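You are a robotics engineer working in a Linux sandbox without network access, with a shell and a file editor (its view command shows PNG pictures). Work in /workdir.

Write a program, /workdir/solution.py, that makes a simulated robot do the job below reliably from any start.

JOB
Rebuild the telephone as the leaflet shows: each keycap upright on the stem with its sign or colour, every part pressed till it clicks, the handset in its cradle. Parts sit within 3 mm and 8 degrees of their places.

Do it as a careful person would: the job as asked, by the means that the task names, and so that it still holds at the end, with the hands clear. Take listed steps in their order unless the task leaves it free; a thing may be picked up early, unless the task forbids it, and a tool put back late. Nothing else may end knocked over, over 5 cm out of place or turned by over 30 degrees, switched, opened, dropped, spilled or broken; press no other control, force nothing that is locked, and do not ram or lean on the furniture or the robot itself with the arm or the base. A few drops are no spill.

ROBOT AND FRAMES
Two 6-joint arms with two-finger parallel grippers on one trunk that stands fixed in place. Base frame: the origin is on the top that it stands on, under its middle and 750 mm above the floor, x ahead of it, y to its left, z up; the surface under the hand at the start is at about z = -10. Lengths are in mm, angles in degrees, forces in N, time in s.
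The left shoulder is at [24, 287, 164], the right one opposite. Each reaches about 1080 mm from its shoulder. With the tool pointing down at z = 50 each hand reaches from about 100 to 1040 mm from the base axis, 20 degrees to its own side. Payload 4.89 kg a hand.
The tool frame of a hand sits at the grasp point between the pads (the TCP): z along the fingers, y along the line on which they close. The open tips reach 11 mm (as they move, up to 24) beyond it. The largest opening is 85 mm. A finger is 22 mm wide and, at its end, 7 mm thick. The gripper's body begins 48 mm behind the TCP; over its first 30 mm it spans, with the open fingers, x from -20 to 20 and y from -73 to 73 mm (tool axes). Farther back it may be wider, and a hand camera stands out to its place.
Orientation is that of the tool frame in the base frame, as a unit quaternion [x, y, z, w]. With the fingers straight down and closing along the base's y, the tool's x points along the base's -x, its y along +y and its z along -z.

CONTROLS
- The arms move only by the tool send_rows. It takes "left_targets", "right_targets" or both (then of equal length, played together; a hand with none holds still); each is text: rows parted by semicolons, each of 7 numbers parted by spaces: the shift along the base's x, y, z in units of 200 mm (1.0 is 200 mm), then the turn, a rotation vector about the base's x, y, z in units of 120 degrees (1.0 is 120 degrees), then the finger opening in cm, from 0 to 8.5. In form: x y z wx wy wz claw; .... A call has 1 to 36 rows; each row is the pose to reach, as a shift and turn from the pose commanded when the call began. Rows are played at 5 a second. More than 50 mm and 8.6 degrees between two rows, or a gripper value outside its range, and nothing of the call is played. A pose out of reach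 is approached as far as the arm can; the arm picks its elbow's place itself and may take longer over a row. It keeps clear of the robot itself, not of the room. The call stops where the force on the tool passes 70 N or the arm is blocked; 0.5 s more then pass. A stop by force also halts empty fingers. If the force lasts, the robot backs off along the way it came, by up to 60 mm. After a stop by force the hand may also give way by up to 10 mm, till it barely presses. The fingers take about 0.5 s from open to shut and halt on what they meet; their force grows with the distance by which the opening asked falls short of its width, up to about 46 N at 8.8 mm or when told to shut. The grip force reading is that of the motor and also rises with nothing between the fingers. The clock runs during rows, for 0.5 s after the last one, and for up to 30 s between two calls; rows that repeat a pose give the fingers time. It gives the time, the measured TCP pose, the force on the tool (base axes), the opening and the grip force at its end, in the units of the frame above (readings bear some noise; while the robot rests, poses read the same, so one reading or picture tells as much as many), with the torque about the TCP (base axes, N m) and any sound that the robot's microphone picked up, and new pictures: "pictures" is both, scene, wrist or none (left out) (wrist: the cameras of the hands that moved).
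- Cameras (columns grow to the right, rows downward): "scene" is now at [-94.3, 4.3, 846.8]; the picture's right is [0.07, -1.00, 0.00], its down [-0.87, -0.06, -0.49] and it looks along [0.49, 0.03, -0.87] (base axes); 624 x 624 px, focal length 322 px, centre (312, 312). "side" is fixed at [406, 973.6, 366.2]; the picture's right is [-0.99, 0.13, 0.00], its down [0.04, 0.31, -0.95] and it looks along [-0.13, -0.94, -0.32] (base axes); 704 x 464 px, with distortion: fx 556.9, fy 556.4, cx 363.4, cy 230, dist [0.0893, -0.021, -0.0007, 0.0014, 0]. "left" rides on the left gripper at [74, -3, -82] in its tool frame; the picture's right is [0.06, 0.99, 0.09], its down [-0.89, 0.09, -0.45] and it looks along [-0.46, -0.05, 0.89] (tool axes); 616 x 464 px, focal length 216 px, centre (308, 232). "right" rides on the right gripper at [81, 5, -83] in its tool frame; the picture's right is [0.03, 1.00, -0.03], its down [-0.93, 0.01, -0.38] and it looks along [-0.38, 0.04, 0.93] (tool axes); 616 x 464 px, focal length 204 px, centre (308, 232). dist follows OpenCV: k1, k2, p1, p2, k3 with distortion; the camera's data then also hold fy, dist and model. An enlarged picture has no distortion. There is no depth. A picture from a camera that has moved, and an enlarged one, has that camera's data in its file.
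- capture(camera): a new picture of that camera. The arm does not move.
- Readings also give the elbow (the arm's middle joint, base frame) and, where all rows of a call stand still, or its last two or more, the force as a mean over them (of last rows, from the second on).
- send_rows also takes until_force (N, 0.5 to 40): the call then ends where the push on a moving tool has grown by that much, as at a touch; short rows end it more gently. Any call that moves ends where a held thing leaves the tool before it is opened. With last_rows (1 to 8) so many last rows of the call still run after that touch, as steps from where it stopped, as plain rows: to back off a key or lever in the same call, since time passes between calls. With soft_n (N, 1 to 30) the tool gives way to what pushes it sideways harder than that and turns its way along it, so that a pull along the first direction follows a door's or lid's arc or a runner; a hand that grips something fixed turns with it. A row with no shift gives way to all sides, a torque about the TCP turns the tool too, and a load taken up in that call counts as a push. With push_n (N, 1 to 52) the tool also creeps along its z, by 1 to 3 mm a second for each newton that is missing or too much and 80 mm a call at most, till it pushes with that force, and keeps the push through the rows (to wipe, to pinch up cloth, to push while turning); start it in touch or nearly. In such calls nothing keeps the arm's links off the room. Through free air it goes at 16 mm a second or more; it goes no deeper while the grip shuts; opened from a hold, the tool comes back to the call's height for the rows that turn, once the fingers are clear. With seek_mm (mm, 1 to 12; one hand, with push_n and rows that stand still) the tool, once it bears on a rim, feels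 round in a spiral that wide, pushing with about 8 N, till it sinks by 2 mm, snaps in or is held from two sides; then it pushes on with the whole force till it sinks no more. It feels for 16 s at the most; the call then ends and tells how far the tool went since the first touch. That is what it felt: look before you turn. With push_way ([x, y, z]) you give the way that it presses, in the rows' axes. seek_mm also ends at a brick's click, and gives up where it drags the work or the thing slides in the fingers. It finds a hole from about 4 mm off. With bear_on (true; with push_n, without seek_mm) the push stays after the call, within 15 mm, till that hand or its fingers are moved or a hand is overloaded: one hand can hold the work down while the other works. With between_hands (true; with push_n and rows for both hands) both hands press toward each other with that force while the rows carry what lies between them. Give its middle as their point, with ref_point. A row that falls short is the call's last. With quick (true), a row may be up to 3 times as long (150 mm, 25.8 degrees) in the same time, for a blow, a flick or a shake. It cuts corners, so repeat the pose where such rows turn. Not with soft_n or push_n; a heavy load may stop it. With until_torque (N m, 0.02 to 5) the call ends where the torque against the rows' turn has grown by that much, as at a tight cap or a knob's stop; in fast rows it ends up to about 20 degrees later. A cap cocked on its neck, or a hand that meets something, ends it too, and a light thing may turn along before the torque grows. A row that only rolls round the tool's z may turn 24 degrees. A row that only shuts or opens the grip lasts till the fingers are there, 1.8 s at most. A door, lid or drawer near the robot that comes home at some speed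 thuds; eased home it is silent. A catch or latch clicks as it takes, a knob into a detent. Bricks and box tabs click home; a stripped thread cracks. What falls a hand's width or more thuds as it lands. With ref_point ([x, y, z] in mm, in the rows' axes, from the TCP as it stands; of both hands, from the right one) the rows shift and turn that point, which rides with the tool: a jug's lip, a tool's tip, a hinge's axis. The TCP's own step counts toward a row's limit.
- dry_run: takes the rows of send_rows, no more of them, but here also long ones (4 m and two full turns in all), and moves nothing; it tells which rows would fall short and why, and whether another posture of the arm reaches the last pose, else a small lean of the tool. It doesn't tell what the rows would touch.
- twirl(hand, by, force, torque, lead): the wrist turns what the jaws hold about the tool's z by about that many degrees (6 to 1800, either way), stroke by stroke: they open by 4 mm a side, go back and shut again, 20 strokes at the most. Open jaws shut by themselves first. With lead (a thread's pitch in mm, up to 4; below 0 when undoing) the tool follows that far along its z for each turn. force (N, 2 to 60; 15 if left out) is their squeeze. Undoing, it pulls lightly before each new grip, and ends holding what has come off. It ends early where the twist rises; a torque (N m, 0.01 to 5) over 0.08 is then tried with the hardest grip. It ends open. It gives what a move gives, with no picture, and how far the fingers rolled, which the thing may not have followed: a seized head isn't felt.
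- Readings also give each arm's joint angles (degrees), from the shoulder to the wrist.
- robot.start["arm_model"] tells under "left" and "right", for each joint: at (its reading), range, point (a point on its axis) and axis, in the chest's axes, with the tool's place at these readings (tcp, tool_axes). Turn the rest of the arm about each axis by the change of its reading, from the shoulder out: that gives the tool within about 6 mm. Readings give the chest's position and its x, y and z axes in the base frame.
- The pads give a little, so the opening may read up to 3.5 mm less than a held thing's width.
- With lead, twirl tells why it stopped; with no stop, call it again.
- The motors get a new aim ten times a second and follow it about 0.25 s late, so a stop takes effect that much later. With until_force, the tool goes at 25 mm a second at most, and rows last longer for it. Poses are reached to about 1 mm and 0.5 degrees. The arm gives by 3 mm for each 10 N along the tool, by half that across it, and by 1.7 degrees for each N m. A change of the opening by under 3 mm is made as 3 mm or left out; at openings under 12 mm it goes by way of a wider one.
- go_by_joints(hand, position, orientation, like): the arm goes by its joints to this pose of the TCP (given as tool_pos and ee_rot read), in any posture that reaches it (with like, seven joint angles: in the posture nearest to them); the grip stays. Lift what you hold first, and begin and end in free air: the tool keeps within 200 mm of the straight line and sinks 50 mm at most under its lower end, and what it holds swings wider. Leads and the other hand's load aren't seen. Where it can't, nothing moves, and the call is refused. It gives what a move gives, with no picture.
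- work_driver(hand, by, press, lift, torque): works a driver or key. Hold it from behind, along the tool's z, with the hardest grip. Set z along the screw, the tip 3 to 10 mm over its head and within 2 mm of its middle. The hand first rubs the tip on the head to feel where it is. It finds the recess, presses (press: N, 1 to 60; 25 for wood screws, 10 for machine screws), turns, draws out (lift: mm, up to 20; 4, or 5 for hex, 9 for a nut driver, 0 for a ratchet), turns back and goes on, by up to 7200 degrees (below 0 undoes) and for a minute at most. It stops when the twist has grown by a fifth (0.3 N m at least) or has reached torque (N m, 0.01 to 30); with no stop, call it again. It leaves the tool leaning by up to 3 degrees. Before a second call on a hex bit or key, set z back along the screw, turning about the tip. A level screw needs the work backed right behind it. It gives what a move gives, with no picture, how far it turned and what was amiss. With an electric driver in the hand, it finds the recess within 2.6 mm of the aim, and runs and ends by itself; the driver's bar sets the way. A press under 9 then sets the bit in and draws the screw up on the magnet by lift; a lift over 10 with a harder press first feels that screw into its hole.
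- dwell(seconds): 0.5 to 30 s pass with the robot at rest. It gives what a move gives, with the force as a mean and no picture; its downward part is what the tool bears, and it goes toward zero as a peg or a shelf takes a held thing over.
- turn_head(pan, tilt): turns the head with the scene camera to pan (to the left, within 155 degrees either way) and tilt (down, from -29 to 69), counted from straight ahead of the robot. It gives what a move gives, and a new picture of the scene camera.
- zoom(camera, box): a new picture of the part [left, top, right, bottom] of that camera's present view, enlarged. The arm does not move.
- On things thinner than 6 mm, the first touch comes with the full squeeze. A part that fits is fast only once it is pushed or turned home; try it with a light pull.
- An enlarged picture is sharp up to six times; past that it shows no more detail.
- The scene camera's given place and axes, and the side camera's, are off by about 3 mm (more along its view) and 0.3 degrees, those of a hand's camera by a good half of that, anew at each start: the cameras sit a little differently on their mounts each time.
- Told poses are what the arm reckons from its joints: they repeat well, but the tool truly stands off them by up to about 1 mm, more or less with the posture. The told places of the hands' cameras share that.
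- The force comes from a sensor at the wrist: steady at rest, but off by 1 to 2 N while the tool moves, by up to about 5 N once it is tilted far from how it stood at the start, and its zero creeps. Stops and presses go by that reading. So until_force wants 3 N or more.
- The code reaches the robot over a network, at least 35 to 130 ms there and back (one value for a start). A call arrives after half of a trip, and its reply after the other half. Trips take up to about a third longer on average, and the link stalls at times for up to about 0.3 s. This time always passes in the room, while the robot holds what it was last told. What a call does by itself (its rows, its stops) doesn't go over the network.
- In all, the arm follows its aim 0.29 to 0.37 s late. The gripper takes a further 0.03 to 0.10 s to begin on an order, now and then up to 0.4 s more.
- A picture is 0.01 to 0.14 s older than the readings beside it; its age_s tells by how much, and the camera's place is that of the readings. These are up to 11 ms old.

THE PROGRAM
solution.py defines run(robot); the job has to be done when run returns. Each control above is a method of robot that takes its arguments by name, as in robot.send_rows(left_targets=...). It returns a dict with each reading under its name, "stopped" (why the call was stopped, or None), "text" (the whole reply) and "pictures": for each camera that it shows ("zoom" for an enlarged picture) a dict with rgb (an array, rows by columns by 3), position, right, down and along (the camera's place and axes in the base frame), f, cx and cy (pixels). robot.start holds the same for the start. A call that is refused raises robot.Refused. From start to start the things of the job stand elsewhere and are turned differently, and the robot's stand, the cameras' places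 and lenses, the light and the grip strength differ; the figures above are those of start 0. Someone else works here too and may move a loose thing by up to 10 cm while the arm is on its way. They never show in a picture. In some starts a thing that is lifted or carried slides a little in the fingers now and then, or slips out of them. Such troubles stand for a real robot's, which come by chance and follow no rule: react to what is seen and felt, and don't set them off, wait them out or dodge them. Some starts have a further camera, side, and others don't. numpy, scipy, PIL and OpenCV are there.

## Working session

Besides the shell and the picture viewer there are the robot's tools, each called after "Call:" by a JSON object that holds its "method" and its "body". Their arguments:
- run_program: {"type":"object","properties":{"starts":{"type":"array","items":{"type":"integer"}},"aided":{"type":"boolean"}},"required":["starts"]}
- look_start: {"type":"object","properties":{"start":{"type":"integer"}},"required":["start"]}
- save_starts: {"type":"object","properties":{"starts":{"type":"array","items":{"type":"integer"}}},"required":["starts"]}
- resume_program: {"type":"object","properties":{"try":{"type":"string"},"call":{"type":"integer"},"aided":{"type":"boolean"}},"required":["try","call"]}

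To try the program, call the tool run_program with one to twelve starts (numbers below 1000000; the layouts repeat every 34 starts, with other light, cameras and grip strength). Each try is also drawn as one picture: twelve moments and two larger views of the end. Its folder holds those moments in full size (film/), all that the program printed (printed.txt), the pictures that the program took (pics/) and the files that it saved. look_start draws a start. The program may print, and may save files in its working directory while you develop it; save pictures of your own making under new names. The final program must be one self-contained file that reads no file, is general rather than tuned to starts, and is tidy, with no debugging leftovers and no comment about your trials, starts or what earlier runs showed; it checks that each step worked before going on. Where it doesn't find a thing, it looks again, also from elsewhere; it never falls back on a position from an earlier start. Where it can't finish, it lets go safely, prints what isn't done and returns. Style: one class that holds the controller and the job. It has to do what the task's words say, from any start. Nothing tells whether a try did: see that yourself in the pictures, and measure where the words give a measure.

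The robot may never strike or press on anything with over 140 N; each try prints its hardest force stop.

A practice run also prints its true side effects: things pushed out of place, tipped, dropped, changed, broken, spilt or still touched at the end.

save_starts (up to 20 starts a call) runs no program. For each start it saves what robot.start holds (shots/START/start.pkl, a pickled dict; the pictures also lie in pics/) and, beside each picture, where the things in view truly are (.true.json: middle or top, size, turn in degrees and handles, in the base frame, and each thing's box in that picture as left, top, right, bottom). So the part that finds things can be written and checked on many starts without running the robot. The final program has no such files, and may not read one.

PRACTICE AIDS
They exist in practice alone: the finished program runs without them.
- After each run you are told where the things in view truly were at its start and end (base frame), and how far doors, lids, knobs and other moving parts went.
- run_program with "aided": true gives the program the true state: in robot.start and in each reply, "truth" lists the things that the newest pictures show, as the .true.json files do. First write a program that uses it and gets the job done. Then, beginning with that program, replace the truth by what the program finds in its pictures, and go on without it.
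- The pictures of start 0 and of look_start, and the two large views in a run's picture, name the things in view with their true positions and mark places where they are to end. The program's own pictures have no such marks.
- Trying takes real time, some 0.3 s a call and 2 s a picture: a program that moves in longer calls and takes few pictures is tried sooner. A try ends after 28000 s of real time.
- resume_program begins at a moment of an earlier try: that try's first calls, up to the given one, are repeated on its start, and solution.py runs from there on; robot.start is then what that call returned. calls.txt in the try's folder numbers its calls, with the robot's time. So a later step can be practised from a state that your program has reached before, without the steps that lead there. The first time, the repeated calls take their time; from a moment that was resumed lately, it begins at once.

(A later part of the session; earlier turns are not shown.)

```bash
cd /workdir && wc -l src/*.py && cat build.sh && cat src/g_job.py
```

```text
   23 src/a_head.py
   83 src/b_geometry.py
  116 src/c_parts.py
   22 src/cz_signs.py
  138 src/d_vision.py
  307 src/e_finding.py
  215 src/f_arms.py
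  781 src/g_job.py
 1685 total
#!/bin/bash
# build.sh [extra dev files]  -> solution.py
cd /workdir; cat src/*.py "$@" > solution.py; python -c "import ast;ast.parse(open('solution.py').read())"

# ---------------------------------------------------------------------------------- the job

CRUISE = 64  # height of the fingertips over the table on the way
GAPE = 9  # how much wider than a part the fingers open to take it
RELEASE = 4  # and to let go of it
BERTH = 12  # room that is kept round a moving arm
PROUD = 3  # the most that a part stands over its seat before it clicks
REGRIP = 35  # cost of putting a part down to take it anew
PATIENCE = 8  # setbacks with one part before the job is given up
LEANS = range(-45, 61, 15)


class Rebuilder:
    """Holds the controller and the job.

    A step that did not work raises RuntimeError, or LookupError if the map has to be made anew.
    """

    def __init__(self, robot):
        self.robot = robot
        self.mishaps = LookupError, RuntimeError, ValueError, robot.Refused
        self.reading = dict(robot.start)
        self.sounds = ""
        self.hand = "left"
        self.aims = {hand: self.tool(hand) for hand in SIDES}
        self.openings = dict.fromkeys(SIDES, 85.0)
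        self.cameras = {hand: view_of(robot.start["pictures"][hand]) for hand in SIDES}
        self.mounts = {hand: inverse(self.tool(hand)) @ self.cameras[hand].pose for hand in SIDES}
        self.corrections = {}
        self.table_tones = {}
        self.level = -5.0
        self.table = self.leaflet = self.phone = self.phone_home = self.scale = None
        self.pad_colours = self.parts = self.held = None
        self.loose = {}
        self.seated = {}
        self.mirages = []
        self.bad_stances = []
        self.setbacks = Counter()
        self.map_in_doubt = True

    # ------------------------------------------------------------------------------ moving

    def tool(self, hand=None):
        hand = hand or self.hand
        turn = Rotation.from_quat(self.reading[f"{hand}_ee_rot"]).as_rotvec(degrees=True)
        return frame(self.reading[f"{hand}_tool_pos"], turn)

    @property
    def aim(self):
        return self.aims[self.hand]

    @property
    def width(self):
        return self.reading[f"{self.hand}_gripper_width"]

    @property
    def upward_force(self):
        return self.reading[f"{self.hand}_wrist_force"][2]

    @property
    def cruising_level(self):
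        return self.level + CRUISE + (self.held.part.sag if self.held else 0)

    def height_over(self, pose):
        return self.tool()[2, 3] - pose[2, 3]

    def send(self, poses, opening=None, **options):
        """Play poses as rows.  Returns why they were stopped, or None."""
        if opening is not None:
            self.openings[self.hand] = opening
        far_round = max(gap(self.aim, pose)[1] for pose in poses) > 170
        for chunk in itertools.batched(poses, 20 if far_round else 36):
            rows = [[*(pose - self.aim)[:3, 3] / 200, *turn_of(pose @ inverse(self.aim)) / 120,
                     self.openings[self.hand] / 10] for pose in chunk]
            text = ";".join(" ".join(f"{number:.5f}" for number in row) for row in rows)
            reply = self.robot.send_rows(**{f"{self.hand}_targets": text}, **options)
            self.reading.update(reply)
            self.sounds += f" {reply.get('heard') or ''}"
            self.aims[self.hand] = self.tool() if reply["stopped"] else chunk[-1]
            if self.held and self.width < 4:
                self.held = None
                raise LookupError("it has slipped out of the fingers")
            if reply["stopped"]:
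                return reply["stopped"]
        return None

    def move(self, poses, opening=None):
        """Play poses on a way where nothing should stop the tool."""
        if stopped := self.send(poses, opening):
            raise RuntimeError(stopped)

    def go(self, poses, opening=None):
        """Move through free air, come to rest, and check that the tool has arrived."""
        self.move([*poses, poses[-1], poses[-1]], opening)
        distance, angle = gap(self.tool(), self.aim)
        if distance > 3 or angle > 2:
            self.shun(self.aim)
            self.aims[self.hand] = self.tool()
            raise RuntimeError("the arm fell short")
        error = inverse(self.aim) @ self.tool()
        self.aims[self.hand] = self.aim @ frame(error[:3, 3] / 3, turn_of(error) / 3)

    def travel(self, goal, opening=None):
        """Go to a pose above the work, on a way that keeps clear of everything."""
        blocks = self.surroundings(self.hand) + [floor(self.cruising_level - 12 - BERTH)]
        carried = self.carried_balls(self.width if opening is None else opening)
        start, end = stances_of(self.hand, [self.aim, goal])
        chain = route(start, end, lambda way: clearance(self.hand, way, carried, blocks) - BERTH)
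        if chain is None:
            self.shun(goal, whole_sector=True)
            raise RuntimeError("there is no free way")
        stances = np.vstack([sweep(self.hand, *leg) for leg in itertools.pairwise(chain)])
        self.go(poses_of(self.hand, stances), opening)

    def rise(self, height):
        self.move(line(self.aim, raised(self.aim, height), 25))

    def set_fingers(self, opening):
        self.move([self.aim] * 2, opening)

    def park(self):
        """Stand the arm upright over its foot, out of the head camera's view."""
        if gap(self.aim, PARKED[self.hand])[0] > 5:
            self.travel(PARKED[self.hand], 20)

    def take_hand(self, hand):
        if hand != self.hand:
            self.park()
            self.hand = hand

    # ------------------------------------------------------------------------------ obstacles

    def carried_balls(self, opening):
        """The hand and what it holds, in the tool's frame."""
        if not self.held:
            return hand_balls(opening)
        spots = apply(inverse(self.held.grip), footprint(self.held.part))
        return np.vstack([hand_balls(opening), np.column_stack([spots, np.full(len(spots), 4)])])

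    def surroundings(self, hand):
        """What stands tall round an arm: the rest of the robot, the leaflet and the walls."""
        other, = set(SIDES) - {hand}
        stance = stances_of(other, PARKED[other] if self.table else self.aims[other])
        upper, lower, tool, _ = arm_balls(other, stance, np.array(
            [(0.0, 0, -10, 60), (20, 0, -90, 100), (0, 0, -200, 70)]))
        blocks = robot_blocks() + [block(frame(ball[:3]), [(0, 0, 0)], ball[3] + 15)
                                   for ball in (*upper[0], *lower[0, ::2], *tool[0])]
        if self.table:
            edge, width = self.table
            blocks += [block(edge, [(15, -2e3, 0), (2e3, 2e3, 2e3)], 0),
                       block(edge, [(-2e3, -width / 2 - 10, 0), (0, -2e3, 2e3)], 0)]
            edge, width = self.leaflet
            leaning = edge @ frame(turn=(0, 26, 0))
            blocks += [block(leaning, [(0, -width / 2, 0), (20, width / 2, 345)], 5),
                       block(edge, [(0, -width / 2, 0), (200, width / 2, 2)], 0)]
        return blocks

    def work_blocks(self, apart_from=None):
        """The table, the telephone and all parts but one."""
        blocks = [floor(self.level)]
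        blocks += [block(self.phone, self.scale * solid, 1.5) for solid in (BODY, *RIMS)]
        placed = [(name, pose, 2.5) for name, pose in self.loose.items()]
        placed += [(name, self.phone @ seat, 0.3) for name, seat in self.seated.items()]
        return blocks + [block(pose, solid, margin) for name, pose, margin in placed
                         if self.parts[name] is not apart_from for solid in self.parts[name].solids]

    # ------------------------------------------------------------------------------ looking

    def picture(self, camera, box):
        reply = self.robot.zoom(camera=camera, box=[float(side) for side in box])
        view = view_of(reply["pictures"]["zoom"])
        if camera in SIDES:
            view.pose = self.tool() @ self.mounts[camera]
            fingers = finger_balls(self.width)
            view.blinds = list(zip(apply(self.tool(), fingers[:, :3]), fingers[:, 3]))
        view.pose = view.pose @ self.corrections.get(camera, flat())
        return view

    def close_up(self, point, span):
        """The hand camera's picture of about this many mm round a point."""
        whole = self.cameras[self.hand]
        whole.pose = self.tool() @ self.mounts[self.hand]
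        size = np.array(whole.rgb.shape[1::-1])
        half = size / 2 * np.clip(span * density_at(whole, point) / size[1], 1 / 6, 1)
        middle = np.clip(project(whole, point), half, size - half)
        return self.picture(self.hand, [*middle - half, *middle + half])

    def panorama(self, camera, factor, rows):
        """Enlarged pictures of some rows of a camera's view, joined into one."""
        size = np.tile(self.cameras[camera].rgb.shape[1::-1], 2) / factor
        tiles = [[self.picture(camera, size * (column, row, column + 1, row + 1))
                  for column in range(factor)] for row in rows]
        view = tiles[0][0]
        view.rgb = np.vstack([np.hstack([tile.rgb for tile in row]) for row in tiles])
        return view

    def phone_mark(self):
        """The flat figure by which the telephone is measured, and the tone that sets it off."""
        if "face plate" in self.seated:
            return LABEL + self.seated["face plate"][:3, 3] / self.scale, LIGHTER
        return BOARD, GREENER

    def calibrate_hand_camera(self):
        """Look at the telephone from several sides, heights and leans, and make the views agree."""
        centre = apply(self.phone, self.scale * BOARD.mean(axis=0))
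        blocks = self.surroundings(self.hand) + self.work_blocks()
        views, stops = [], []
        for roll, distance, lean in ((-80, 250, 0), (-80, 105, 0), (0, 115, -25), (80, 105, 0)):
            poses = vantages(centre, distance, [lean])
            stances = stances_of(self.hand, poses)
            cramped = np.maximum(10 - clearance(self.hand, stances, hand_balls(32), blocks), 0)
            costs = abs(stances[:, 5] - roll) + 100 * cramped + self.aversion(self.hand, stances)
            self.travel(poses[costs.argmin()], 32)
            if not views:
                self.table_tones[self.hand] = table_tone(self.close_up(centre, np.inf), self.level)
            views.append(self.close_up(centre, 240))
            stops.append(self.aim)
        first, rough = not self.corrections, self.phone
        try:
            correction, self.phone, self.scale = calibrate(views, rough, self.scale, first)
        except self.mishaps:
            for pose in stops:
                self.shun(pose)
            raise
        self.corrections[self.hand] = correction
        if first:
            self.level = self.phone[2, 3] - self.scale * DECK_HEIGHT
            self.parts = catalogue(self.scale, self.pad_colours)
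            self.calibrate_head_camera(rough)

    def calibrate_head_camera(self, rough_phone):
        """Shift the head camera, and what it has seen, until the telephone is where it shows it."""
        view = self.cameras["scene"]

        def seen_at(pose, z):
            return onto_level(view, project(view, pose[:3, 3]), z)[0]

        def amended(pose):
            return flat(*seen_at(pose, self.level) + shift, yaw_of(pose))

        shift = self.phone[:3, 3] - seen_at(rough_phone, self.phone[2, 3])
        self.corrections["scene"] = frame(shift @ view.pose[:3, :3])
        self.loose = {name: amended(pose) for name, pose in self.loose.items()}
        self.leaflet = amended(self.leaflet[0]), self.leaflet[1]
        self.phone_home = self.phone @ inverse(rough_phone) @ self.phone_home

    def track_phone(self, part):
        """Measure the telephone anew, by the mark that is nearest to a part's seat."""
        mark, contrast = self.phone_mark()
        mark = self.scale * (mark if part.stem is None else part.stem)
        view = self.close_up(apply(self.phone, mark.mean(axis=0)), 1.5 * norm(np.ptp(mark, axis=0)))
        if part.name in LETTERING:
            keys = [apply(self.phone @ seat, (0, 0, 6)) for seat in self.seated.values()]
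            view.blinds += [(middle, 12) for middle in keys]
        if part.stem is None:
            pose, share = fit_outline(view, [mark], self.phone, contrast, (5, 3, 1.5, 1))
        else:
            pose = align(view, [mark], self.phone, LIGHTER, 6)
            pose, share = fit_outline(view, [mark], pose, LIGHTER, (0.8, 0.6), (0, 1), halo=1.5)
        if share < (0.52 if part.stem is None else 0.7):
            raise LookupError("the telephone is not where it was")
        self.phone = pose

    def survey(self):
        """Map the table with the head camera; a hand's camera helps if it misses the telephone."""
        self.park()
        view = self.panorama("scene", 6, (1.5, 2.5, 3.5))
        chart = chart_of(view, table_tone(view, self.level), (380, 0, self.level), (1000, 1800))
        self.table = self.table or find_table(chart)
        self.leaflet = self.leaflet or find_leaflet(self.cropped(chart))
        second_looks = self.hand_charts([(310, y) for y in (0, -150, 150)], 250)
        for look in itertools.chain([self.cropped(chart)], second_looks):
            if found := find_phone(look, *self.phone_mark(), self.scale):
                break
        else:
            raise LookupError("the telephone is not in sight")
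        self.phone, self.scale = found
        if not self.parts:
            self.pad_colours = read_pads(look.view, look.table, self.phone, self.scale)
            self.parts = catalogue(self.scale, self.pad_colours)
            self.phone_home = self.phone
        self.loose = self.find_parts(chart, self.mirages)

    def cropped(self, chart):
        """Leave only the table top in a map, without what the leaflet covers."""
        edge, width = self.table
        keep_within(chart, apply(edge, rectangle(850, width - 10, 0, -430)))
        if self.leaflet:
            edge, width = self.leaflet
            face = apply(edge @ frame(turn=(0, -62, 0)), rectangle(365, width + 10, 0, 180))
            rays = (face - chart.eye) / np.minimum(face[:, 2:] - chart.eye[2], -30)
            keep_within(chart, chart.eye + rays * (self.level - chart.eye[2]), keep=False)
        return chart

    def find_parts(self, chart, refuted=()):
        """Poses of the loose parts that a map shows, unless two close looks have refuted them."""
        view, deck = chart.view, [block(self.phone, self.scale * BODY, 0)]

        def under(patch):
            on_deck = onto_level(view, project(view, patch.pose[:3, 3]), self.phone[2, 3] + 10)[0]
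            top = on_deck if distance_to(deck, on_deck - (0, 0, 15)) < 0 else patch.pose[:3, 3]
< truncated lines 316-485 >
...and)
            self.travel(above, choice.opening)
            if not (seen := self.measure(part)):
                self.shun(above)
                raise LookupError("it is not where it was")
        raise LookupError("it cannot be made out")

    def resting(self, pose):
        """The same pose at the height of the table or of the deck, whichever is nearer."""
        drops = pose[2, 3] - np.array([self.level, self.phone[2, 3]])
        return raised(pose, -min(drops, key=abs))

    def pick(self, choice):
        """Close the fingers on a part, measure it between them and lift it."""
        part = choice.part
        goal = self.loose[part.name] @ choice.grip
        above, near = (choice.lift(goal, height) for height in (45, part.height + 3))
        self.go(line(self.aim, above) + line(above, near, 16), choice.opening)
        if self.send(line(self.aim, goal, 5) + [goal], until_force=8):
            self.shun(goal)
            raise LookupError("the fingers came down on something")
        self.set_fingers(0)
        if abs(self.width - choice.width) > choice.play:
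            self.shun(goal)
            self.set_fingers(choice.opening)
            raise LookupError("the fingers did not close on it squarely")
        self.held, choice.width = choice, self.width
        if gap(self.loose.pop(part.name), self.phone @ choice.seat)[0] < PROUD:
            self.pull_lightly()
        choice.grip = choice.grip @ frame((inverse(goal) @ self.tool())[:3, 3] * (1, 0, 1))
        if choice.direct:
            choice.grip = self.seen_grip()
        self.lift()

    def pull_lightly(self):
        """Try whether a part that is gripped on its seat is fast there; if so, leave it."""
        start = self.aim
        fast = self.send(line(start, raised(start, 8), 2), until_force=3.5)
        self.move(line(self.aim, start, 4))
        if fast:
            self.seated[self.held.part.name] = self.held.seat
            self.let_go()
            raise RuntimeError("it is fast on its seat already")

    def room(self, poses, blocks=()):
        """The least room round the arm and the part that it holds, over these tool poses."""
        return clearance(self.hand, stances_of(self.hand, poses), self.carried_balls(self.width),
                         [*self.surroundings(self.hand), *blocks]).min()

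    def lift(self):
        """Raise the held part, after the least shift that brings it out from under the robot."""
        heights = np.linspace(15, CRUISE + self.held.part.sag, 8)

        def cost(start):
            sideways = self.room(line(self.aim, start, 15), self.work_blocks()[1:])
            upward = self.room([self.held.lift(start, height) for height in heights])
            return gap(start, self.aim)[0] / 10 + max(-sideways, 0) + max(8 - upward, 0)

        if cost(self.aim) > 2:
            shifts = np.vstack([circle(radius, 1.5, 12) for radius in np.geomspace(10, 160, 9)])
            start = min((flat(*shift) @ self.aim for shift in [(0, 0, 0), *shifts]), key=cost)
            self.move(line(self.aim, start, 10))
        self.move(line(self.aim, self.held.lift(self.aim, heights[-1]), 25))

    def press(self, force):
        """Push down until a click or this force, then ease off.  Returns whether it clicked."""
        zero = self.upward_force - STIFFNESS * self.height_over(self.aim)
        for _ in range(4):
            missing = force - (self.upward_force - zero)
            if "snap" in self.sounds or missing < 4:
                break
            self.send(line(self.aim, raised(self.aim, -missing / STIFFNESS), 3))
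        self.send(line(self.aim, raised(self.aim, self.height_over(self.aim) - 0.5)))
        return "snap" in self.sounds

    def let_go(self):
        self.held = None
        self.set_fingers(self.width + RELEASE)

    def insert(self):
        """Carry the held part to its seat, push it home and let go."""
        part, seat, grip = self.held.part, self.held.seat, self.held.grip
        height = CRUISE + part.sag - self.scale * DECK_HEIGHT
        aside = flat(*-part.aside * grip[:2, 0])
        self.travel(raised(self.phone @ seat @ aside @ grip, height))
        if gap(self.seen_grip(), grip)[0] > 0.8 or abs(self.width - self.held.width) > 1.2:
            raise RuntimeError("it has slid in the fingers")
        self.track_phone(part)
        goal = self.phone @ seat @ grip
        if part.aside:
            self.travel(raised(goal, height))
        self.sounds = ""
        if self.slip_on(goal, height - 8) and part.clicks and self.press(30):
            self.seated[part.name] = seat
        elif not (0.4 if part.clicks else -2) < self.height_over(goal) < PROUD:
            self.shun(goal)
            raise LookupError("it does not slip onto its seat")
        self.let_go()
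        self.rise(max(height, part.height + 15))
        if "pop" in self.sounds:
            self.seated.pop(part.name, None)
            self.sounds = self.sounds.rpartition("pop")[2]
        if part.name not in self.seated:
            self.press_from_above(part, seat)

    def slip_on(self, goal, height):
        """Lower the held part with a light push; while it hangs up, try a little to each side."""
        depth = 1 if self.held.part.clicks else -3
        for offset in [(0, 0, 0), *circle(1, 0, 6)[[0, 2, 4, 1, 3, 5]]]:
            above, lowest = (flat(*offset) @ raised(goal, z) for z in (height, depth))
            self.send(line(self.aim, above) + line(above, lowest, 5), until_force=5)
            if self.height_over(goal) > 15:
                return False
            if self.height_over(goal) < PROUD or self.press(17) or self.height_over(goal) < PROUD:
                return True
            self.rise(4)
            height = self.height_over(goal)
        return False

    def press_from_above(self, part, seat):
        """Feel with shut fingers that a part lies on its seat, and press harder than a grip can."""
        poses = self.phone @ seat @ [grip_pose(part.height, yaw, 0) for yaw in range(0, 360, 90)]
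        costs = (self.hindrance(self.hand, poses, 0, part)
                 + self.effort(self.hand, stances_of(self.hand, poses)))
        goal = poses[costs.argmin()]
        self.travel(raised(goal, 25), 0)
        self.send(line(self.aim, raised(goal, -5), 4), until_force=6)
        offset = abs(self.height_over(goal))
        if not (offset < 4 and self.press(56) if part.clicks else offset < 2):
            raise LookupError("it is not home")
        self.seated[part.name] = seat
        self.rise(25)

    def lay_down(self):
        """Lower what the hand holds until it touches, and let go."""
        if self.held:
            depth = (self.aim @ inverse(self.held.grip))[2, 3] - self.level + 1
            self.send(line(self.aim, raised(self.aim, -depth), 3),
                      until_force=12 if self.held.part.sag else 5)
            self.let_go()
            self.rise(CRUISE)

    def set_down(self):
        """Put the held part on a free place of the table, where it is handy to take again."""
        part, grip, opening = self.held.part, self.held.grip, self.held.width + GAPE
        places = np.array([flat(x, y, self.level, yaw) for x in range(140, 560, 30)
                           for y in range(-510, 511, 30) for yaw in range(0, 360, 45)])
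        blocks = self.surroundings(self.hand) + self.work_blocks(part)[1:]
        blocks += [block(self.phone_home, self.scale * BODY, 0),
                   block(self.phone, self.scale * BODY, 90 * self.map_in_doubt)]
        stances = stances_of(self.hand, places @ grip)
        places = places[(self.effort(self.hand, stances) + abs(stances[:, 4]) / 20).argsort()]

        def is_free(place):
            way_down = [raised(place @ grip, z) for z in range(0, CRUISE + part.sag, 20)]
            return (distance_to(blocks, apply(place, footprint(part))).min() > 22
                    and self.hindrance(self.hand, place @ grip, opening, part)[0] < 10
                    and self.room(way_down) > 8)

        handy = (place for place in filter(is_free, places) if self.best_grip(part, place).direct)
        place = next(itertools.chain(handy, filter(is_free, places)), None)
        if place is None:
            raise RuntimeError("there is no room to put it down")
        self.travel(raised(place @ grip, CRUISE + part.sag))
        self.loose[part.name] = place
        self.lay_down()

    def stand_up(self, part):
        """Roll what may be this part, tipped over, by quarter turns until it stands upright."""
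        handled = False
        for _ in range(8):
            form = next((name for name in reversed(self.loose) if name in part.forms), None)
            if part.name in self.loose or not form or not self.hover(self.loose[form][:3, 3], 150):
                return
            seen = self.measure(self.parts[form])
            if handled and not seen:
                raise LookupError("it has rolled away")
            if seen in part.forms:
                choice, above = self.choose(self.parts[seen])
                self.take_hand(choice.hand)
                self.travel(above, choice.opening)
                self.pick(choice)
                if choice.direct:
                    choice.grip = rolled(choice.part, choice.grip)
                self.set_down()
                handled = True

    def may_cover_a_part(self):
        """Whether the telephone has been moved, and not every part is seen to lie clear of it."""
        body = [block(self.phone, self.scale * BODY, 0)]
        clear = {name for name, pose in self.loose.items()
                 if distance_to(body, apply(pose, footprint(self.parts[name]))).min() > 10}
        return (norm(apply(self.phone, BODY) - apply(self.phone_home, BODY)).max() > 25
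                and not clear.union(self.seated).issuperset(itertools.chain(*STEPS)))

    def put_phone_back(self):
        """Take the telephone by a rim of its cradle, and lift it off what it may stand on."""
        grips = np.array([frame(self.scale * rim[:4].mean(axis=0)) @ grip_pose(3, yaw, 0)
                          for rim in RIMS for yaw in range(0, 360, 90)])
        home = raised(self.phone_home, (self.phone - self.phone_home)[2, 3])
        starts, ends = self.phone @ grips, home @ grips
        costs = {hand: self.hindrance(hand, starts, 78) + self.hindrance(hand, ends, 78)
                 + duration(stances_of(hand, starts), stances_of(hand, ends)) for hand in SIDES}
        hand = min(SIDES, key=lambda hand: costs[hand].min())
        if costs[hand].min() == np.inf:
            return
        self.take_hand(hand)
        self.travel(raised(starts[costs[hand].argmin()], 40), 78)
        self.map_in_doubt = True
        self.send(line(self.aim, raised(self.aim, -62), 5), until_force=6)
        self.rise(6)
        self.set_fingers(40)
        if self.width > 46:
            top = raised(self.aim, 40)
            self.move(line(self.aim, top, 12) + line(top, home @ inverse(self.phone) @ top, 16))
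            self.send(line(self.aim, raised(self.aim, -58), 4), until_force=12)
        self.set_fingers(78)
        self.rise(50)

    def free_hand(self):
        """Undo an unfinished grip, lift the hand clear of the work, and put down what it holds."""
        short = self.cruising_level + FINGERTIP - self.aim[2, 3]
        if short > 0:
            if not self.held and self.width > self.openings[self.hand] + 0.7:
                self.let_go()
            self.rise(short + 5)
        if self.held:
            self.set_down()

    def take_stock(self):
        """Look at everything if in doubt, and calibrate what is not calibrated yet."""
        if "scene" not in self.cameras:
            self.clear_view()
        if self.map_in_doubt:
            self.survey()
            self.map_in_doubt = False
        for hand in sorted(SIDES, key=lambda hand: -SIDES[hand] * self.phone[1, 3]):
            if hand not in self.corrections:
                self.take_hand(hand)
                self.calibrate_hand_camera()

    def uncover_parts(self):
        """Put the telephone back if it has been moved onto parts, and look whether that worked."""
        for _ in range(2):
            if self.may_cover_a_part():
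                self.put_phone_back()
                self.take_stock()

    def mount(self, name):
        """Bring one part from wherever it lies to its seat."""
        for _ in range(3):
            self.pick(self.approach(self.parts[name]))
            if self.held.direct:
                return self.insert()
            self.set_down()
        raise RuntimeError("no grip on it reaches its seat")

    def clear_view(self):
        """Draw both hands back over the leaflet's top, stand the arms up and look down."""
        for self.hand in SIDES:
            x, _, z = self.aim[:3, 3]
            self.go(line(self.aim, flat(min(480 - x, 0), 0, max(400 - z, 0)) @ self.aim), 20)
        for self.hand in SIDES:
            self.park()
        self.cameras["scene"] = view_of(self.robot.turn_head(pan=0, tilt=66)["pictures"]["scene"])

    def next_part(self, names):
        """Of the parts of one step, the handiest; one that keeps failing has to wait."""
        def cost(name):
            if name not in self.loose:
                return np.inf
            return self.best_grip(self.parts[name], self.resting(self.loose[name])).cost

        return min(names, key=lambda name: (self.setbacks[name] // 3, cost(name)))

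    def work(self):
        """Mount the parts step by step, and take stock anew after each setback."""
        name = "telephone"
        for step in STEPS:
            while missing := [part for part in step if part not in self.seated]:
                try:
                    self.free_hand()
                    self.take_stock()
                    self.uncover_parts()
                    name = self.next_part(missing)
                    self.mount(name)
                    self.bad_stances.clear()
                except self.mishaps as mishap:
                    print(f"{name}: {mishap}")
                    self.setbacks[name] += 1
                    self.map_in_doubt |= isinstance(mishap, LookupError) or self.setbacks[name] > 1
                    if self.setbacks[name] > PATIENCE:
                        return
                    if self.setbacks[name] > 1:
                        self.shun(self.aim)

    def rebuild(self):
        """Do the job, leave both arms standing clear with empty hands, and report."""
        self.work()
        for action in (self.free_hand, self.lay_down, self.park):
            try:
                action()
            except self.mishaps as mishap:
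                print(f"{self.hand} arm: {mishap}")
        missing = [name for step in STEPS for name in step if name not in self.seated]
        print(f"Not mounted: {', '.join(missing)}." if missing else "The telephone is rebuilt.")


def run(robot):
    Rebuilder(robot).rebuild()
```

```bash
cd /workdir && sed -n 300,480p src/g_job.py
```

```text
        def under(patch):
            on_deck = onto_level(view, project(view, patch.pose[:3, 3]), self.phone[2, 3] + 10)[0]
            top = on_deck if distance_to(deck, on_deck - (0, 0, 15)) < 0 else patch.pose[:3, 3]
            return flat(*top - (0, 0, 10), yaw_of(patch.pose))

        small = [(family, under(patch)) for family in CONTRASTS for patch in
                 patches(chart, family, 10, (70, 1300), bridged=3 if family == "neutral" else 5)
                 if patch.sides[0] < 45]
        large = [("face plate", under(patch)) for patch in
                 patches(chart, "neutral", 10, (400, 1700), bridged=7) if patch.sides[0] > 50]
        handset = self.parts["handset"]
        taken = robot_blocks() + [block(self.phone, self.scale * BODY, 25)]
        large += [("handset", pose) for pose in match_shape(chart, handset)
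                  if distance_to(taken, apply(raised(pose, 16), footprint(handset))).min() > -35]
        readings = [examine(view, self.parts, family, pose, 8, tipped=pose[2, 3] < self.level + 10)
                    for family, pose in small]
        readings += [(name, *fit_large(view, self.parts[name], pose)) for name, pose in large]
        return {name: pose for name, pose, certainty in sorted(readings, key=lambda entry: entry[2])
                if certainty > SURE and name not in self.seated
                and sum(name == other and gap(pose, place)[0] < 6 for other, place in refuted) < 2}

    def hover(self, point, distance):
        """Bring a hand camera over a point of the table.  Returns whether one can get there."""
        poses, outlooks = vantages(point, distance, (10, 30), ahead=25), []
        low = self.work_blocks() if self.parts else []
        for hand in SIDES:
            tall, stances = self.surroundings(hand), stances_of(hand, poses)
            free = clearance(hand, stances, hand_balls(32), tall + low) > 5
            sight = distance_to(tall, (point + (poses @ self.mounts[hand])[:, :3, 3]) / 2)
            costs = self.effort(hand, stances) + self.aversion(hand, stances) - sight.clip(max=50)
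            outlooks += [(cost, hand, pose) for cost, pose in zip(costs[free], poses[free])]
        if outlooks:
            _, hand, pose = min(outlooks, key=lambda outlook: outlook[0])
            self.take_hand(hand)
            self.travel(pose, 32)
        return bool(outlooks)

    def hand_charts(self, places, distance):
        """Maps of one place after the other, as a hand camera shows them."""
        for point in np.array([(x, y, self.level) for x, y in places]):
            if self.hover(point, distance):
                view = self.panorama(self.hand, 3, (0, 1))
                if self.hand not in self.table_tones:
                    self.table_tones[self.hand] = table_tone(view, self.level)
                yield self.cropped(chart_of(view, self.table_tones[self.hand], point, (480, 480)))

    def search(self, part):
        """Find a part that has tipped over, or that something hides from the head camera."""
        edge, width = self.leaflet
        places = [(80, 0), (190, -570), (190, 570), (10, 90), (10, -90)]
        places += [apply(edge, (40, side * (width / 2 + 50), 0))[:2] for side in (-1, 1)]
        places += itertools.product((220, 440), (-400, -130, 130, 400))
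        charts = self.hand_charts(places, 150)
        self.stand_up(part)
        while part.name not in self.loose:
            if not (chart := next(charts, None)):
                self.mirages.clear()
                raise LookupError("it is nowhere to be seen")
            for name, pose in self.find_parts(chart).items():
                known = any(gap(pose, other)[0] < 10 for other in self.loose.values())
                if not (known and self.parts[name].pitch):
                    self.loose[name] = pose
            self.stand_up(part)

    def measure(self, part):
        """Look closely where a part should be and correct the map.  Returns what lies there."""
        guess = self.loose.pop(part.name)
        view = self.close_up(apply(guess, (0, 0, part.height)), 1.2 * np.ptp(footprint(part)) + 28)
        if part.colour == "dark":
            name, pose, certainty = part.name, *fit_large(view, part, guess)
        else:
            name, pose, certainty = examine(view, self.parts, FAMILIES[part.colour], guess, 14,
                                            tipped=part.pitch > 0)
        if certainty < SURE:
            self.mirages.append((part.name, guess))
            return None
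        if name in self.loose and {name, part.name} <= set(LETTERING):
            self.loose[part.name] = self.loose[name]
        self.loose[name] = pose
        return name

    def seen_grip(self):
        """The tool's pose on the held part, as its lettering or label shows it."""
        part, pose = self.held.part, self.tool() @ inverse(self.held.grip)
        top, certainty = apply(pose, (0, 0, part.height)), 1.0
        if part.name in LETTERING:
            yaws = np.arange(-2, 2.1, 0.5)
            (certainty, pose), = match_sign(self.close_up(top, 0), [part], pose, 4, yaws, 5)
        elif part.name == "face plate":
            pose, certainty = fit_label(self.close_up(top, 100), pose, self.scale, (4, 1.5, 0.8))
        if certainty < 0.65:
            raise RuntimeError("it has slid in the fingers")
        return inverse(pose) @ self.tool()

    # ------------------------------------------------------------------------------ choosing grips

    def effort(self, hand, stances):
        """Roughly the seconds it takes to bring a hand to these stances."""
        return duration(stances, stances_of(hand, self.aims[hand])) + 8 * (hand != self.hand)

    def shun(self, pose, whole_sector=False):
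        """Note a tool pose at which a step did not work, so that another is tried next."""
        cost, weights = (100, (0.4, 0, 0, 0, 0, 0)) if whole_sector else (20, (1, 1, 0, 1, 1, 1))
        self.bad_stances.append((self.hand, stances_of(self.hand, pose), cost, weights))

    def aversion(self, hand, stances):
        """A cost for the stances above, at or below those that are shunned."""
        return sum(cost * (duration((stances - bad) * weights, 0) < 0.35)
                   for owner, bad, cost, weights in self.bad_stances if owner == hand)

    def hindrance(self, hand, poses, opening, part=None, lift=raised):
        """A cost for each tool pose: nothing in the open, infinite where the hand does not fit."""
        stances, carried = stances_of(hand, poses), hand_balls(opening)
        way_in = stances_of(hand, [lift(poses, height) for height in (0, CRUISE / 2, CRUISE)])
        room = clearance(hand, way_in, carried, self.surroundings(hand)).reshape(3, -1).min(axis=0)
        fits = (room > -5) & (clearance(hand, stances, carried, self.work_blocks(part)) > 0)
        tightness = np.interp(room, (-5, 0, 6, 20), (250, 80, 16, 0))
        return np.where(fits, tightness + self.aversion(hand, stances), np.inf)

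    def best_grip(self, part, pose):
        """The handiest grip on a part.  A direct one reaches its seat, or can roll a tipped one."""
        best, lift = SimpleNamespace(cost=np.inf, direct=False), raised if part.sag else backed
        caution = 1 + self.setbacks[part.name] / 2
        gape = GAPE if pose[2, 3] < self.level + 10 else RELEASE
        for (reluctance, yaws, width, shift), hand in itertools.product(part.grips, SIDES):
            if best.cost < reluctance:
                break
            yaws, leans = np.array(list(itertools.product(yaws, LEANS))).T
            grips = np.array([grip_pose(part.hold, *angles, shift) for angles in zip(yaws, leans)])
            taking = stances_of(hand, pose @ grips)
            costs = (reluctance + self.effort(hand, taking)
                     + caution * self.hindrance(hand, pose @ grips, width + gape, part, lift))
            if part.pitch:
                onward = np.zeros((1, len(grips)))
                direct = ((yaws % 180 == 0) & np.isin(leans - np.copysign(90, leans), LEANS)
                          & ((grips[:, 0, 2] < 0) | (part.pitch == 180)))
                costs += np.where(direct, 0, REGRIP + 0.8 * abs(leans))
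            else:
                goals = np.array([self.phone @ seat @ grips for seat in part.seats])
                onward = self.hindrance(hand, goals, width + RELEASE, part).reshape(len(goals), -1)
                onward += duration(taking, stances_of(hand, goals).reshape(len(goals), -1, 6))
                least = onward.min(axis=0)
                direct = (least < REGRIP) & (abs(leans) <= 30) & (reluctance < MAKESHIFT)
                costs += np.where(direct, least, REGRIP) + 0.8 * abs(leans)
            index = costs.argmin()
            if costs[index] < best.cost:
                best = SimpleNamespace(
                    part=part, hand=hand, grip=grips[index], width=width, opening=width + gape,
                    lift=lift, cost=costs[index], play=1.8 if reluctance < MAKESHIFT else width / 2,
                    direct=direct[index], seat=part.seats[onward[:, index].argmin()])
        return best

    # ------------------------------------------------------------------------------ handling

    def choose(self, part):
        """The grip to take on a loose part, and the pose from which the hand goes down to it."""
        pose = self.loose[part.name] = self.resting(self.loose[part.name])
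        choice = self.best_grip(part, pose)
        if choice.cost == np.inf:
            raise RuntimeError("no hand can get at it")
        return choice, choice.lift(pose @ choice.grip, CRUISE)

    def approach(self, part):
        """Bring a hand over a part and measure it from there.  Returns the grip to take."""
        seen = None
        for _ in range(8):
            if part.name not in self.loose:
                self.search(part)
            choice, above = self.choose(part)
            distance, angle = gap(above, self.aim)
            if seen == part.name and choice.hand == self.hand and distance < 25 and angle < 12:
                return choice
            self.take_hand(choice.hand)
            self.travel(above, choice.opening)
            if not (seen := self.measure(part)):
                self.shun(above)
                raise LookupError("it is not where it was")
        raise LookupError("it cannot be made out")

    def resting(self, pose):
        """The same pose at the height of the table or of the deck, whichever is nearer."""
```

```bash
cd /workdir && cat src/a_head.py src/c_parts.py && grep -n "^def " src/e_finding.py && sed -n '/^def find_phone/,/^def read_pads/p' src/e_finding.py
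```

```text
"""Rebuild the bedside telephone in the order of its leaflet.

The head camera maps the table.  One arm works at a time while the other stands upright out of
the way.  Each hand camera is calibrated on the telephone's circuit board, and then measures every
part before the grip, in the fingers and on its seat.  Lengths are in mm, angles in degrees, and a
pose is a 4 x 4 matrix in the base frame.
"""
import base64
import itertools
import zlib
from collections import Counter
from types import SimpleNamespace

import cv2
import numpy as np
from scipy import ndimage
from scipy.optimize import least_squares
from scipy.spatial.transform import Rotation

WARMER, GREENER, LIGHTER = np.eye(3)
BLACKER = WARMER - 0.75 * LIGHTER
SURE = 0.8


# ---------------------------------------------------------------------------------- the telephone
# Nominal shapes; the common scale is measured at the start.  The telephone's frame lies on its
# deck at the stem of key 2, with x along a row of keys and y toward the coloured row.  A part's
# frame lies under its middle and is turned like the telephone's when the part is seated.

DECK_HEIGHT = 32
BODY = np.vstack([rectangle(210, 215, z, -37, 2) for z in (-DECK_HEIGHT, 0)])
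RIMS = [np.vstack([rectangle(56, 56, z, -109, y) for z in (0, 8)]) for y in (-70, 74)]
BOARD = rectangle(120.4, 171.9, 0, 0, -8.25)
LABEL = rectangle(66.3, 10.4, 17.1)
HOOK_STEM = np.vstack([rectangle(8, 5, 0), rectangle(8, 5, 4.8), rectangle(6, 3, 6)])
SHAFT = np.vstack([circle(4, 0), circle(4, 5), circle(3, 6)])
PADS = [(x, 60, 0) for x in (-42, -14, 14, 42)]
WORDS = {"red": "HELP", "blue": "DESK", "green": "MAID", "yellow": "FOOD"}
DIGITS = "123456789*0#"
STEPS = [list(WORDS.values()), list(DIGITS[:6]), list(DIGITS[6:]), ["face plate"],
         ["knob", "hook cap"], ["handset"]]

# Warmth and greenness of the pads, counted from the table's own.
HUES = {"red": (1.15, -0.4), "blue": (-0.75, 0), "green": (0.13, 0.5), "yellow": (1.55, 0.45),
        "neutral": (0.3, 0)}
FAMILIES = {"red": "warm", "yellow": "warm", "orange": "warm", "blue": "blue", "green": "green",
            "neutral": "neutral"}
CONTRASTS = {"warm": WARMER, "blue": -WARMER, "green": GREENER, "neutral": WARMER}

# Pitch and yaw that lay a small part on another face.
FACES = {"side": (90, 90), "end": (90, 0), "top": (180, 90)}

# Grips of this reluctance only serve to fetch a part out of a tight spot.
MAKESHIFT = 70


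def square_grips(reluctance, yaws, width):
    """Grips on two opposite faces: in their middle or, less gladly, off it."""
    return [(reluctance + extra, yaws, width, shift)
            for shift, extra in ((0, 0), (4, 30), (8, MAKESHIFT))]


def box_grips(sides, reluctances):
    """Grips on a box: on its ends, on its sides or, at need, across its corners."""
    slant = np.degrees(np.arctan2(*sides))
    askew = [yaw for yaw in range(0, 180, 15) if yaw % 90]
    return [*square_grips(reluctances[0], [90], sides[0]),
            *square_grips(reluctances[1], [0], sides[1]),
            (MAKESHIFT, [-slant, slant], np.hypot(*sides), 0),
            (MAKESHIFT + 30, askew, np.hypot(*sides), 3)]


def catalogue(scale, pad_colours):
    """Every part by its name, and the forms in which the small ones can lie tipped over.

    grips: (reluctance, yaws of the hand on it, width between the fingers, shift off the middle)
    hold: height of the fingertips on it
    turns: yaws at which it fits its seat
    stem: what it is pushed onto, if its seat is to be measured by that
    aside: how far it has to be drawn back for the hand's camera to see its seat
    sag: how much lower it may hang if it turns in the fingers
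    forms: names of its tipped forms
    pitch: how far a form is tipped toward its x
    """
    parts = {}

    def add(name, colour, solids, grips, seat=(0, 0), turns=(0,), hold=4.5, stem=None, aside=0,
            sag=0, forms=(), pitch=0):
        grips = [(reluctance, [*yaws, *np.add(yaws, 180)], scale * width, scale * either)
                 for reluctance, yaws, width, shift in grips for either in {shift, -shift}]
        parts[name] = SimpleNamespace(
            name=name, colour=colour, scale=scale, solids=[scale * solid for solid in solids],
            height=scale * np.vstack(solids)[:, 2].max(), hold=scale * hold, grips=sorted(grips),
            seats=[flat(scale * seat[0], scale * seat[1], 0, turn) for turn in turns],
            stem=None if stem is None else stem + (*seat, 0), aside=aside, sag=sag, forms=forms,
            pitch=pitch, clicks=name != "handset")

    def add_forms(kind, colour, solid):
        for face, (pitch, yaw) in FACES.items():
            points = apply(frame(turn=(0, pitch, 0)) @ flat(yaw=yaw), solid)
            size = np.ptp(points, axis=0)
            points -= points.min(axis=0) + size * (0.5, 0.5, 0)
            add(f"{kind} on its {face}", colour, [points], box_grips(size[:2], (20, 0)),
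                pitch=pitch)
        return [f"{kind} on its {face}" for face in FACES]

    def add_cap(name, kind, colour, sides, reluctances, seat, **traits):
        add(name, colour, [cap(*sides)], box_grips(sides, reluctances), seat,
            forms=add_forms(kind, colour, cap(*sides)), **traits)

    for colour, pad in zip(pad_colours, PADS):
        add_cap(WORDS[colour], f"{FAMILIES[colour]} key", colour, (18, 14), (20, 0), pad)
    for index, sign in enumerate(DIGITS):
        row, column = divmod(index, 3)
        add_cap(sign, "ivory key", "neutral", (18, 14), (0, 20), (32 * (column - 1), -25.5 * row))
    sheet = np.vstack([rectangle(120.4, 171.6, z, 0, -38.6) for z in (0, 3)])
    add("face plate", "dark", [sheet, rounded(80, 16, 0, 17, 2)],
        [*square_grips(0, [0], 16), (MAKESHIFT + 10, [0], 16, 28)], (0, 30),
        hold=7, aside=80, sag=55)
    knob = np.vstack([circle(9, 0), circle(9, 10.8), circle(5, 13.8)])
    add("knob", "orange", [knob], square_grips(0, range(0, 180, 30), 18), (0, 93.2),
        range(0, 360, 45), stem=SHAFT, aside=20, forms=add_forms("knob", "orange", knob))
    add_cap("hook cap", "hook cap", "neutral", (26, 16), (4, 0), (-109, 2), turns=(90, 270),
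            stem=HOOK_STEM, aside=20)
    ends = [rounded(43, 43, 0, 30, 7, y) for y in (-72, 72)]
    outer_grips = [(MAKESHIFT + shift / 3, [90], width, shift)
                   for width, shift in ((32, 20), (32, 34), (43, 66))]
    add("handset", "dark", ends + [rounded(30.5, 154, 19, 34.3, 7)],
        square_grips(0, [90], 32) + outer_grips, (-109, 2), (0, 180), hold=17, aside=50, sag=60)
    return parts


def footprint(part):
    """Points all over the ground that a part covers."""
    corners = np.vstack(part.solids)
    xs, ys = (np.linspace(low, high, int((high - low) / 20) + 2)
              for low, high in zip(corners.min(axis=0)[:2], corners.max(axis=0)))
    return np.array([(x, y, 0) for x in xs for y in ys])

5:def table_tone(view, level):
12:def chart_of(view, table, centre, size):
33:def chart_points(chart, pixels, rise=0.0):
39:def patches(chart, family, rise, areas, thinnest=5, bridged=5):
57:def find_table(chart):
68:def find_leaflet(chart):
80:def find_phone(chart, mark, contrast, known_scale):
99:def keep_within(chart, corners, keep=True):
107:def read_pads(view, table, phone, scale):
118:def strokes(rgb, density, light):
126:def match_sign(view, keys, pose, reach, yaws, density):
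148:def summit(scores):
158:def upper_face(view, part, pose, size, density):
164:def blotchiness(view, key, pose):
174:def is_inverted(view, key, pose):
182:def read_key(view, keys, pose, reach):
200:def fit_label(view, pose, scale, reaches):
205:def fit_plate(view, plate, pose):
213:def fit_handset(view, handset, pose):
220:def fit_large(view, part, pose):
227:def fit_blank(view, part, pose):
249:def examine(view, parts, family, pose, reach, tipped):
259:def match_shape(chart, part):
280:def calibrate(views, phone, scale, first):
def find_phone(chart, mark, contrast, known_scale):
    """Pose and scale of the telephone, from the patch that looks most like its mark; or None."""
    sides, centre = np.ptp(mark, axis=0)[:2], mark.mean(axis=0)
    family, least_share = ("green", 0.35) if contrast is GREENER else ("neutral", 0.7)
    deck = np.array([(x, y, 0) for x in range(-125, 60, 20) for y in range(-90, 100, 20)])
    guesses = []
    rise = (known_scale or 1) * (DECK_HEIGHT + centre[2])
    for patch in patches(chart, family, rise, sides.prod() * np.array([0.4, 2.5]), bridged=7):
        scale = known_scale or patch.sides[0] / sides.max()
        for yaw in (0, 180) if sides[0] > sides[1] else (90, -90):
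            pose = patch.pose @ flat(yaw=yaw) @ frame(-scale * centre)
            pose, share = fit_outline(chart.view, [scale * mark], pose, contrast, (6, 3, 1.5))
            columns, rows, _ = ((apply(pose, scale * deck) - chart.origin) * (1, -1, 0)).T
            bare = ndimage.map_coordinates(chart.masks["table"], (rows, columns), order=0).mean()
            if bare < 0.1 and share > least_share and 0.85 < scale < 1.15:
                guesses.append((share - bare, pose, scale))
    return max(guesses, key=lambda guess: guess[0])[1:] if guesses else None


def keep_within(chart, corners, keep=True):
    """Blank the map outside (or inside) a convex figure."""
    inside = np.zeros(chart.masks["table"].shape, np.uint8)
    cv2.fillConvexPoly(inside, np.int32((corners - chart.origin)[:, :2] * (1, -1)), 1)
    for mask in chart.masks.values():
        mask &= inside == keep


def read_pads(view, table, phone, scale):
```

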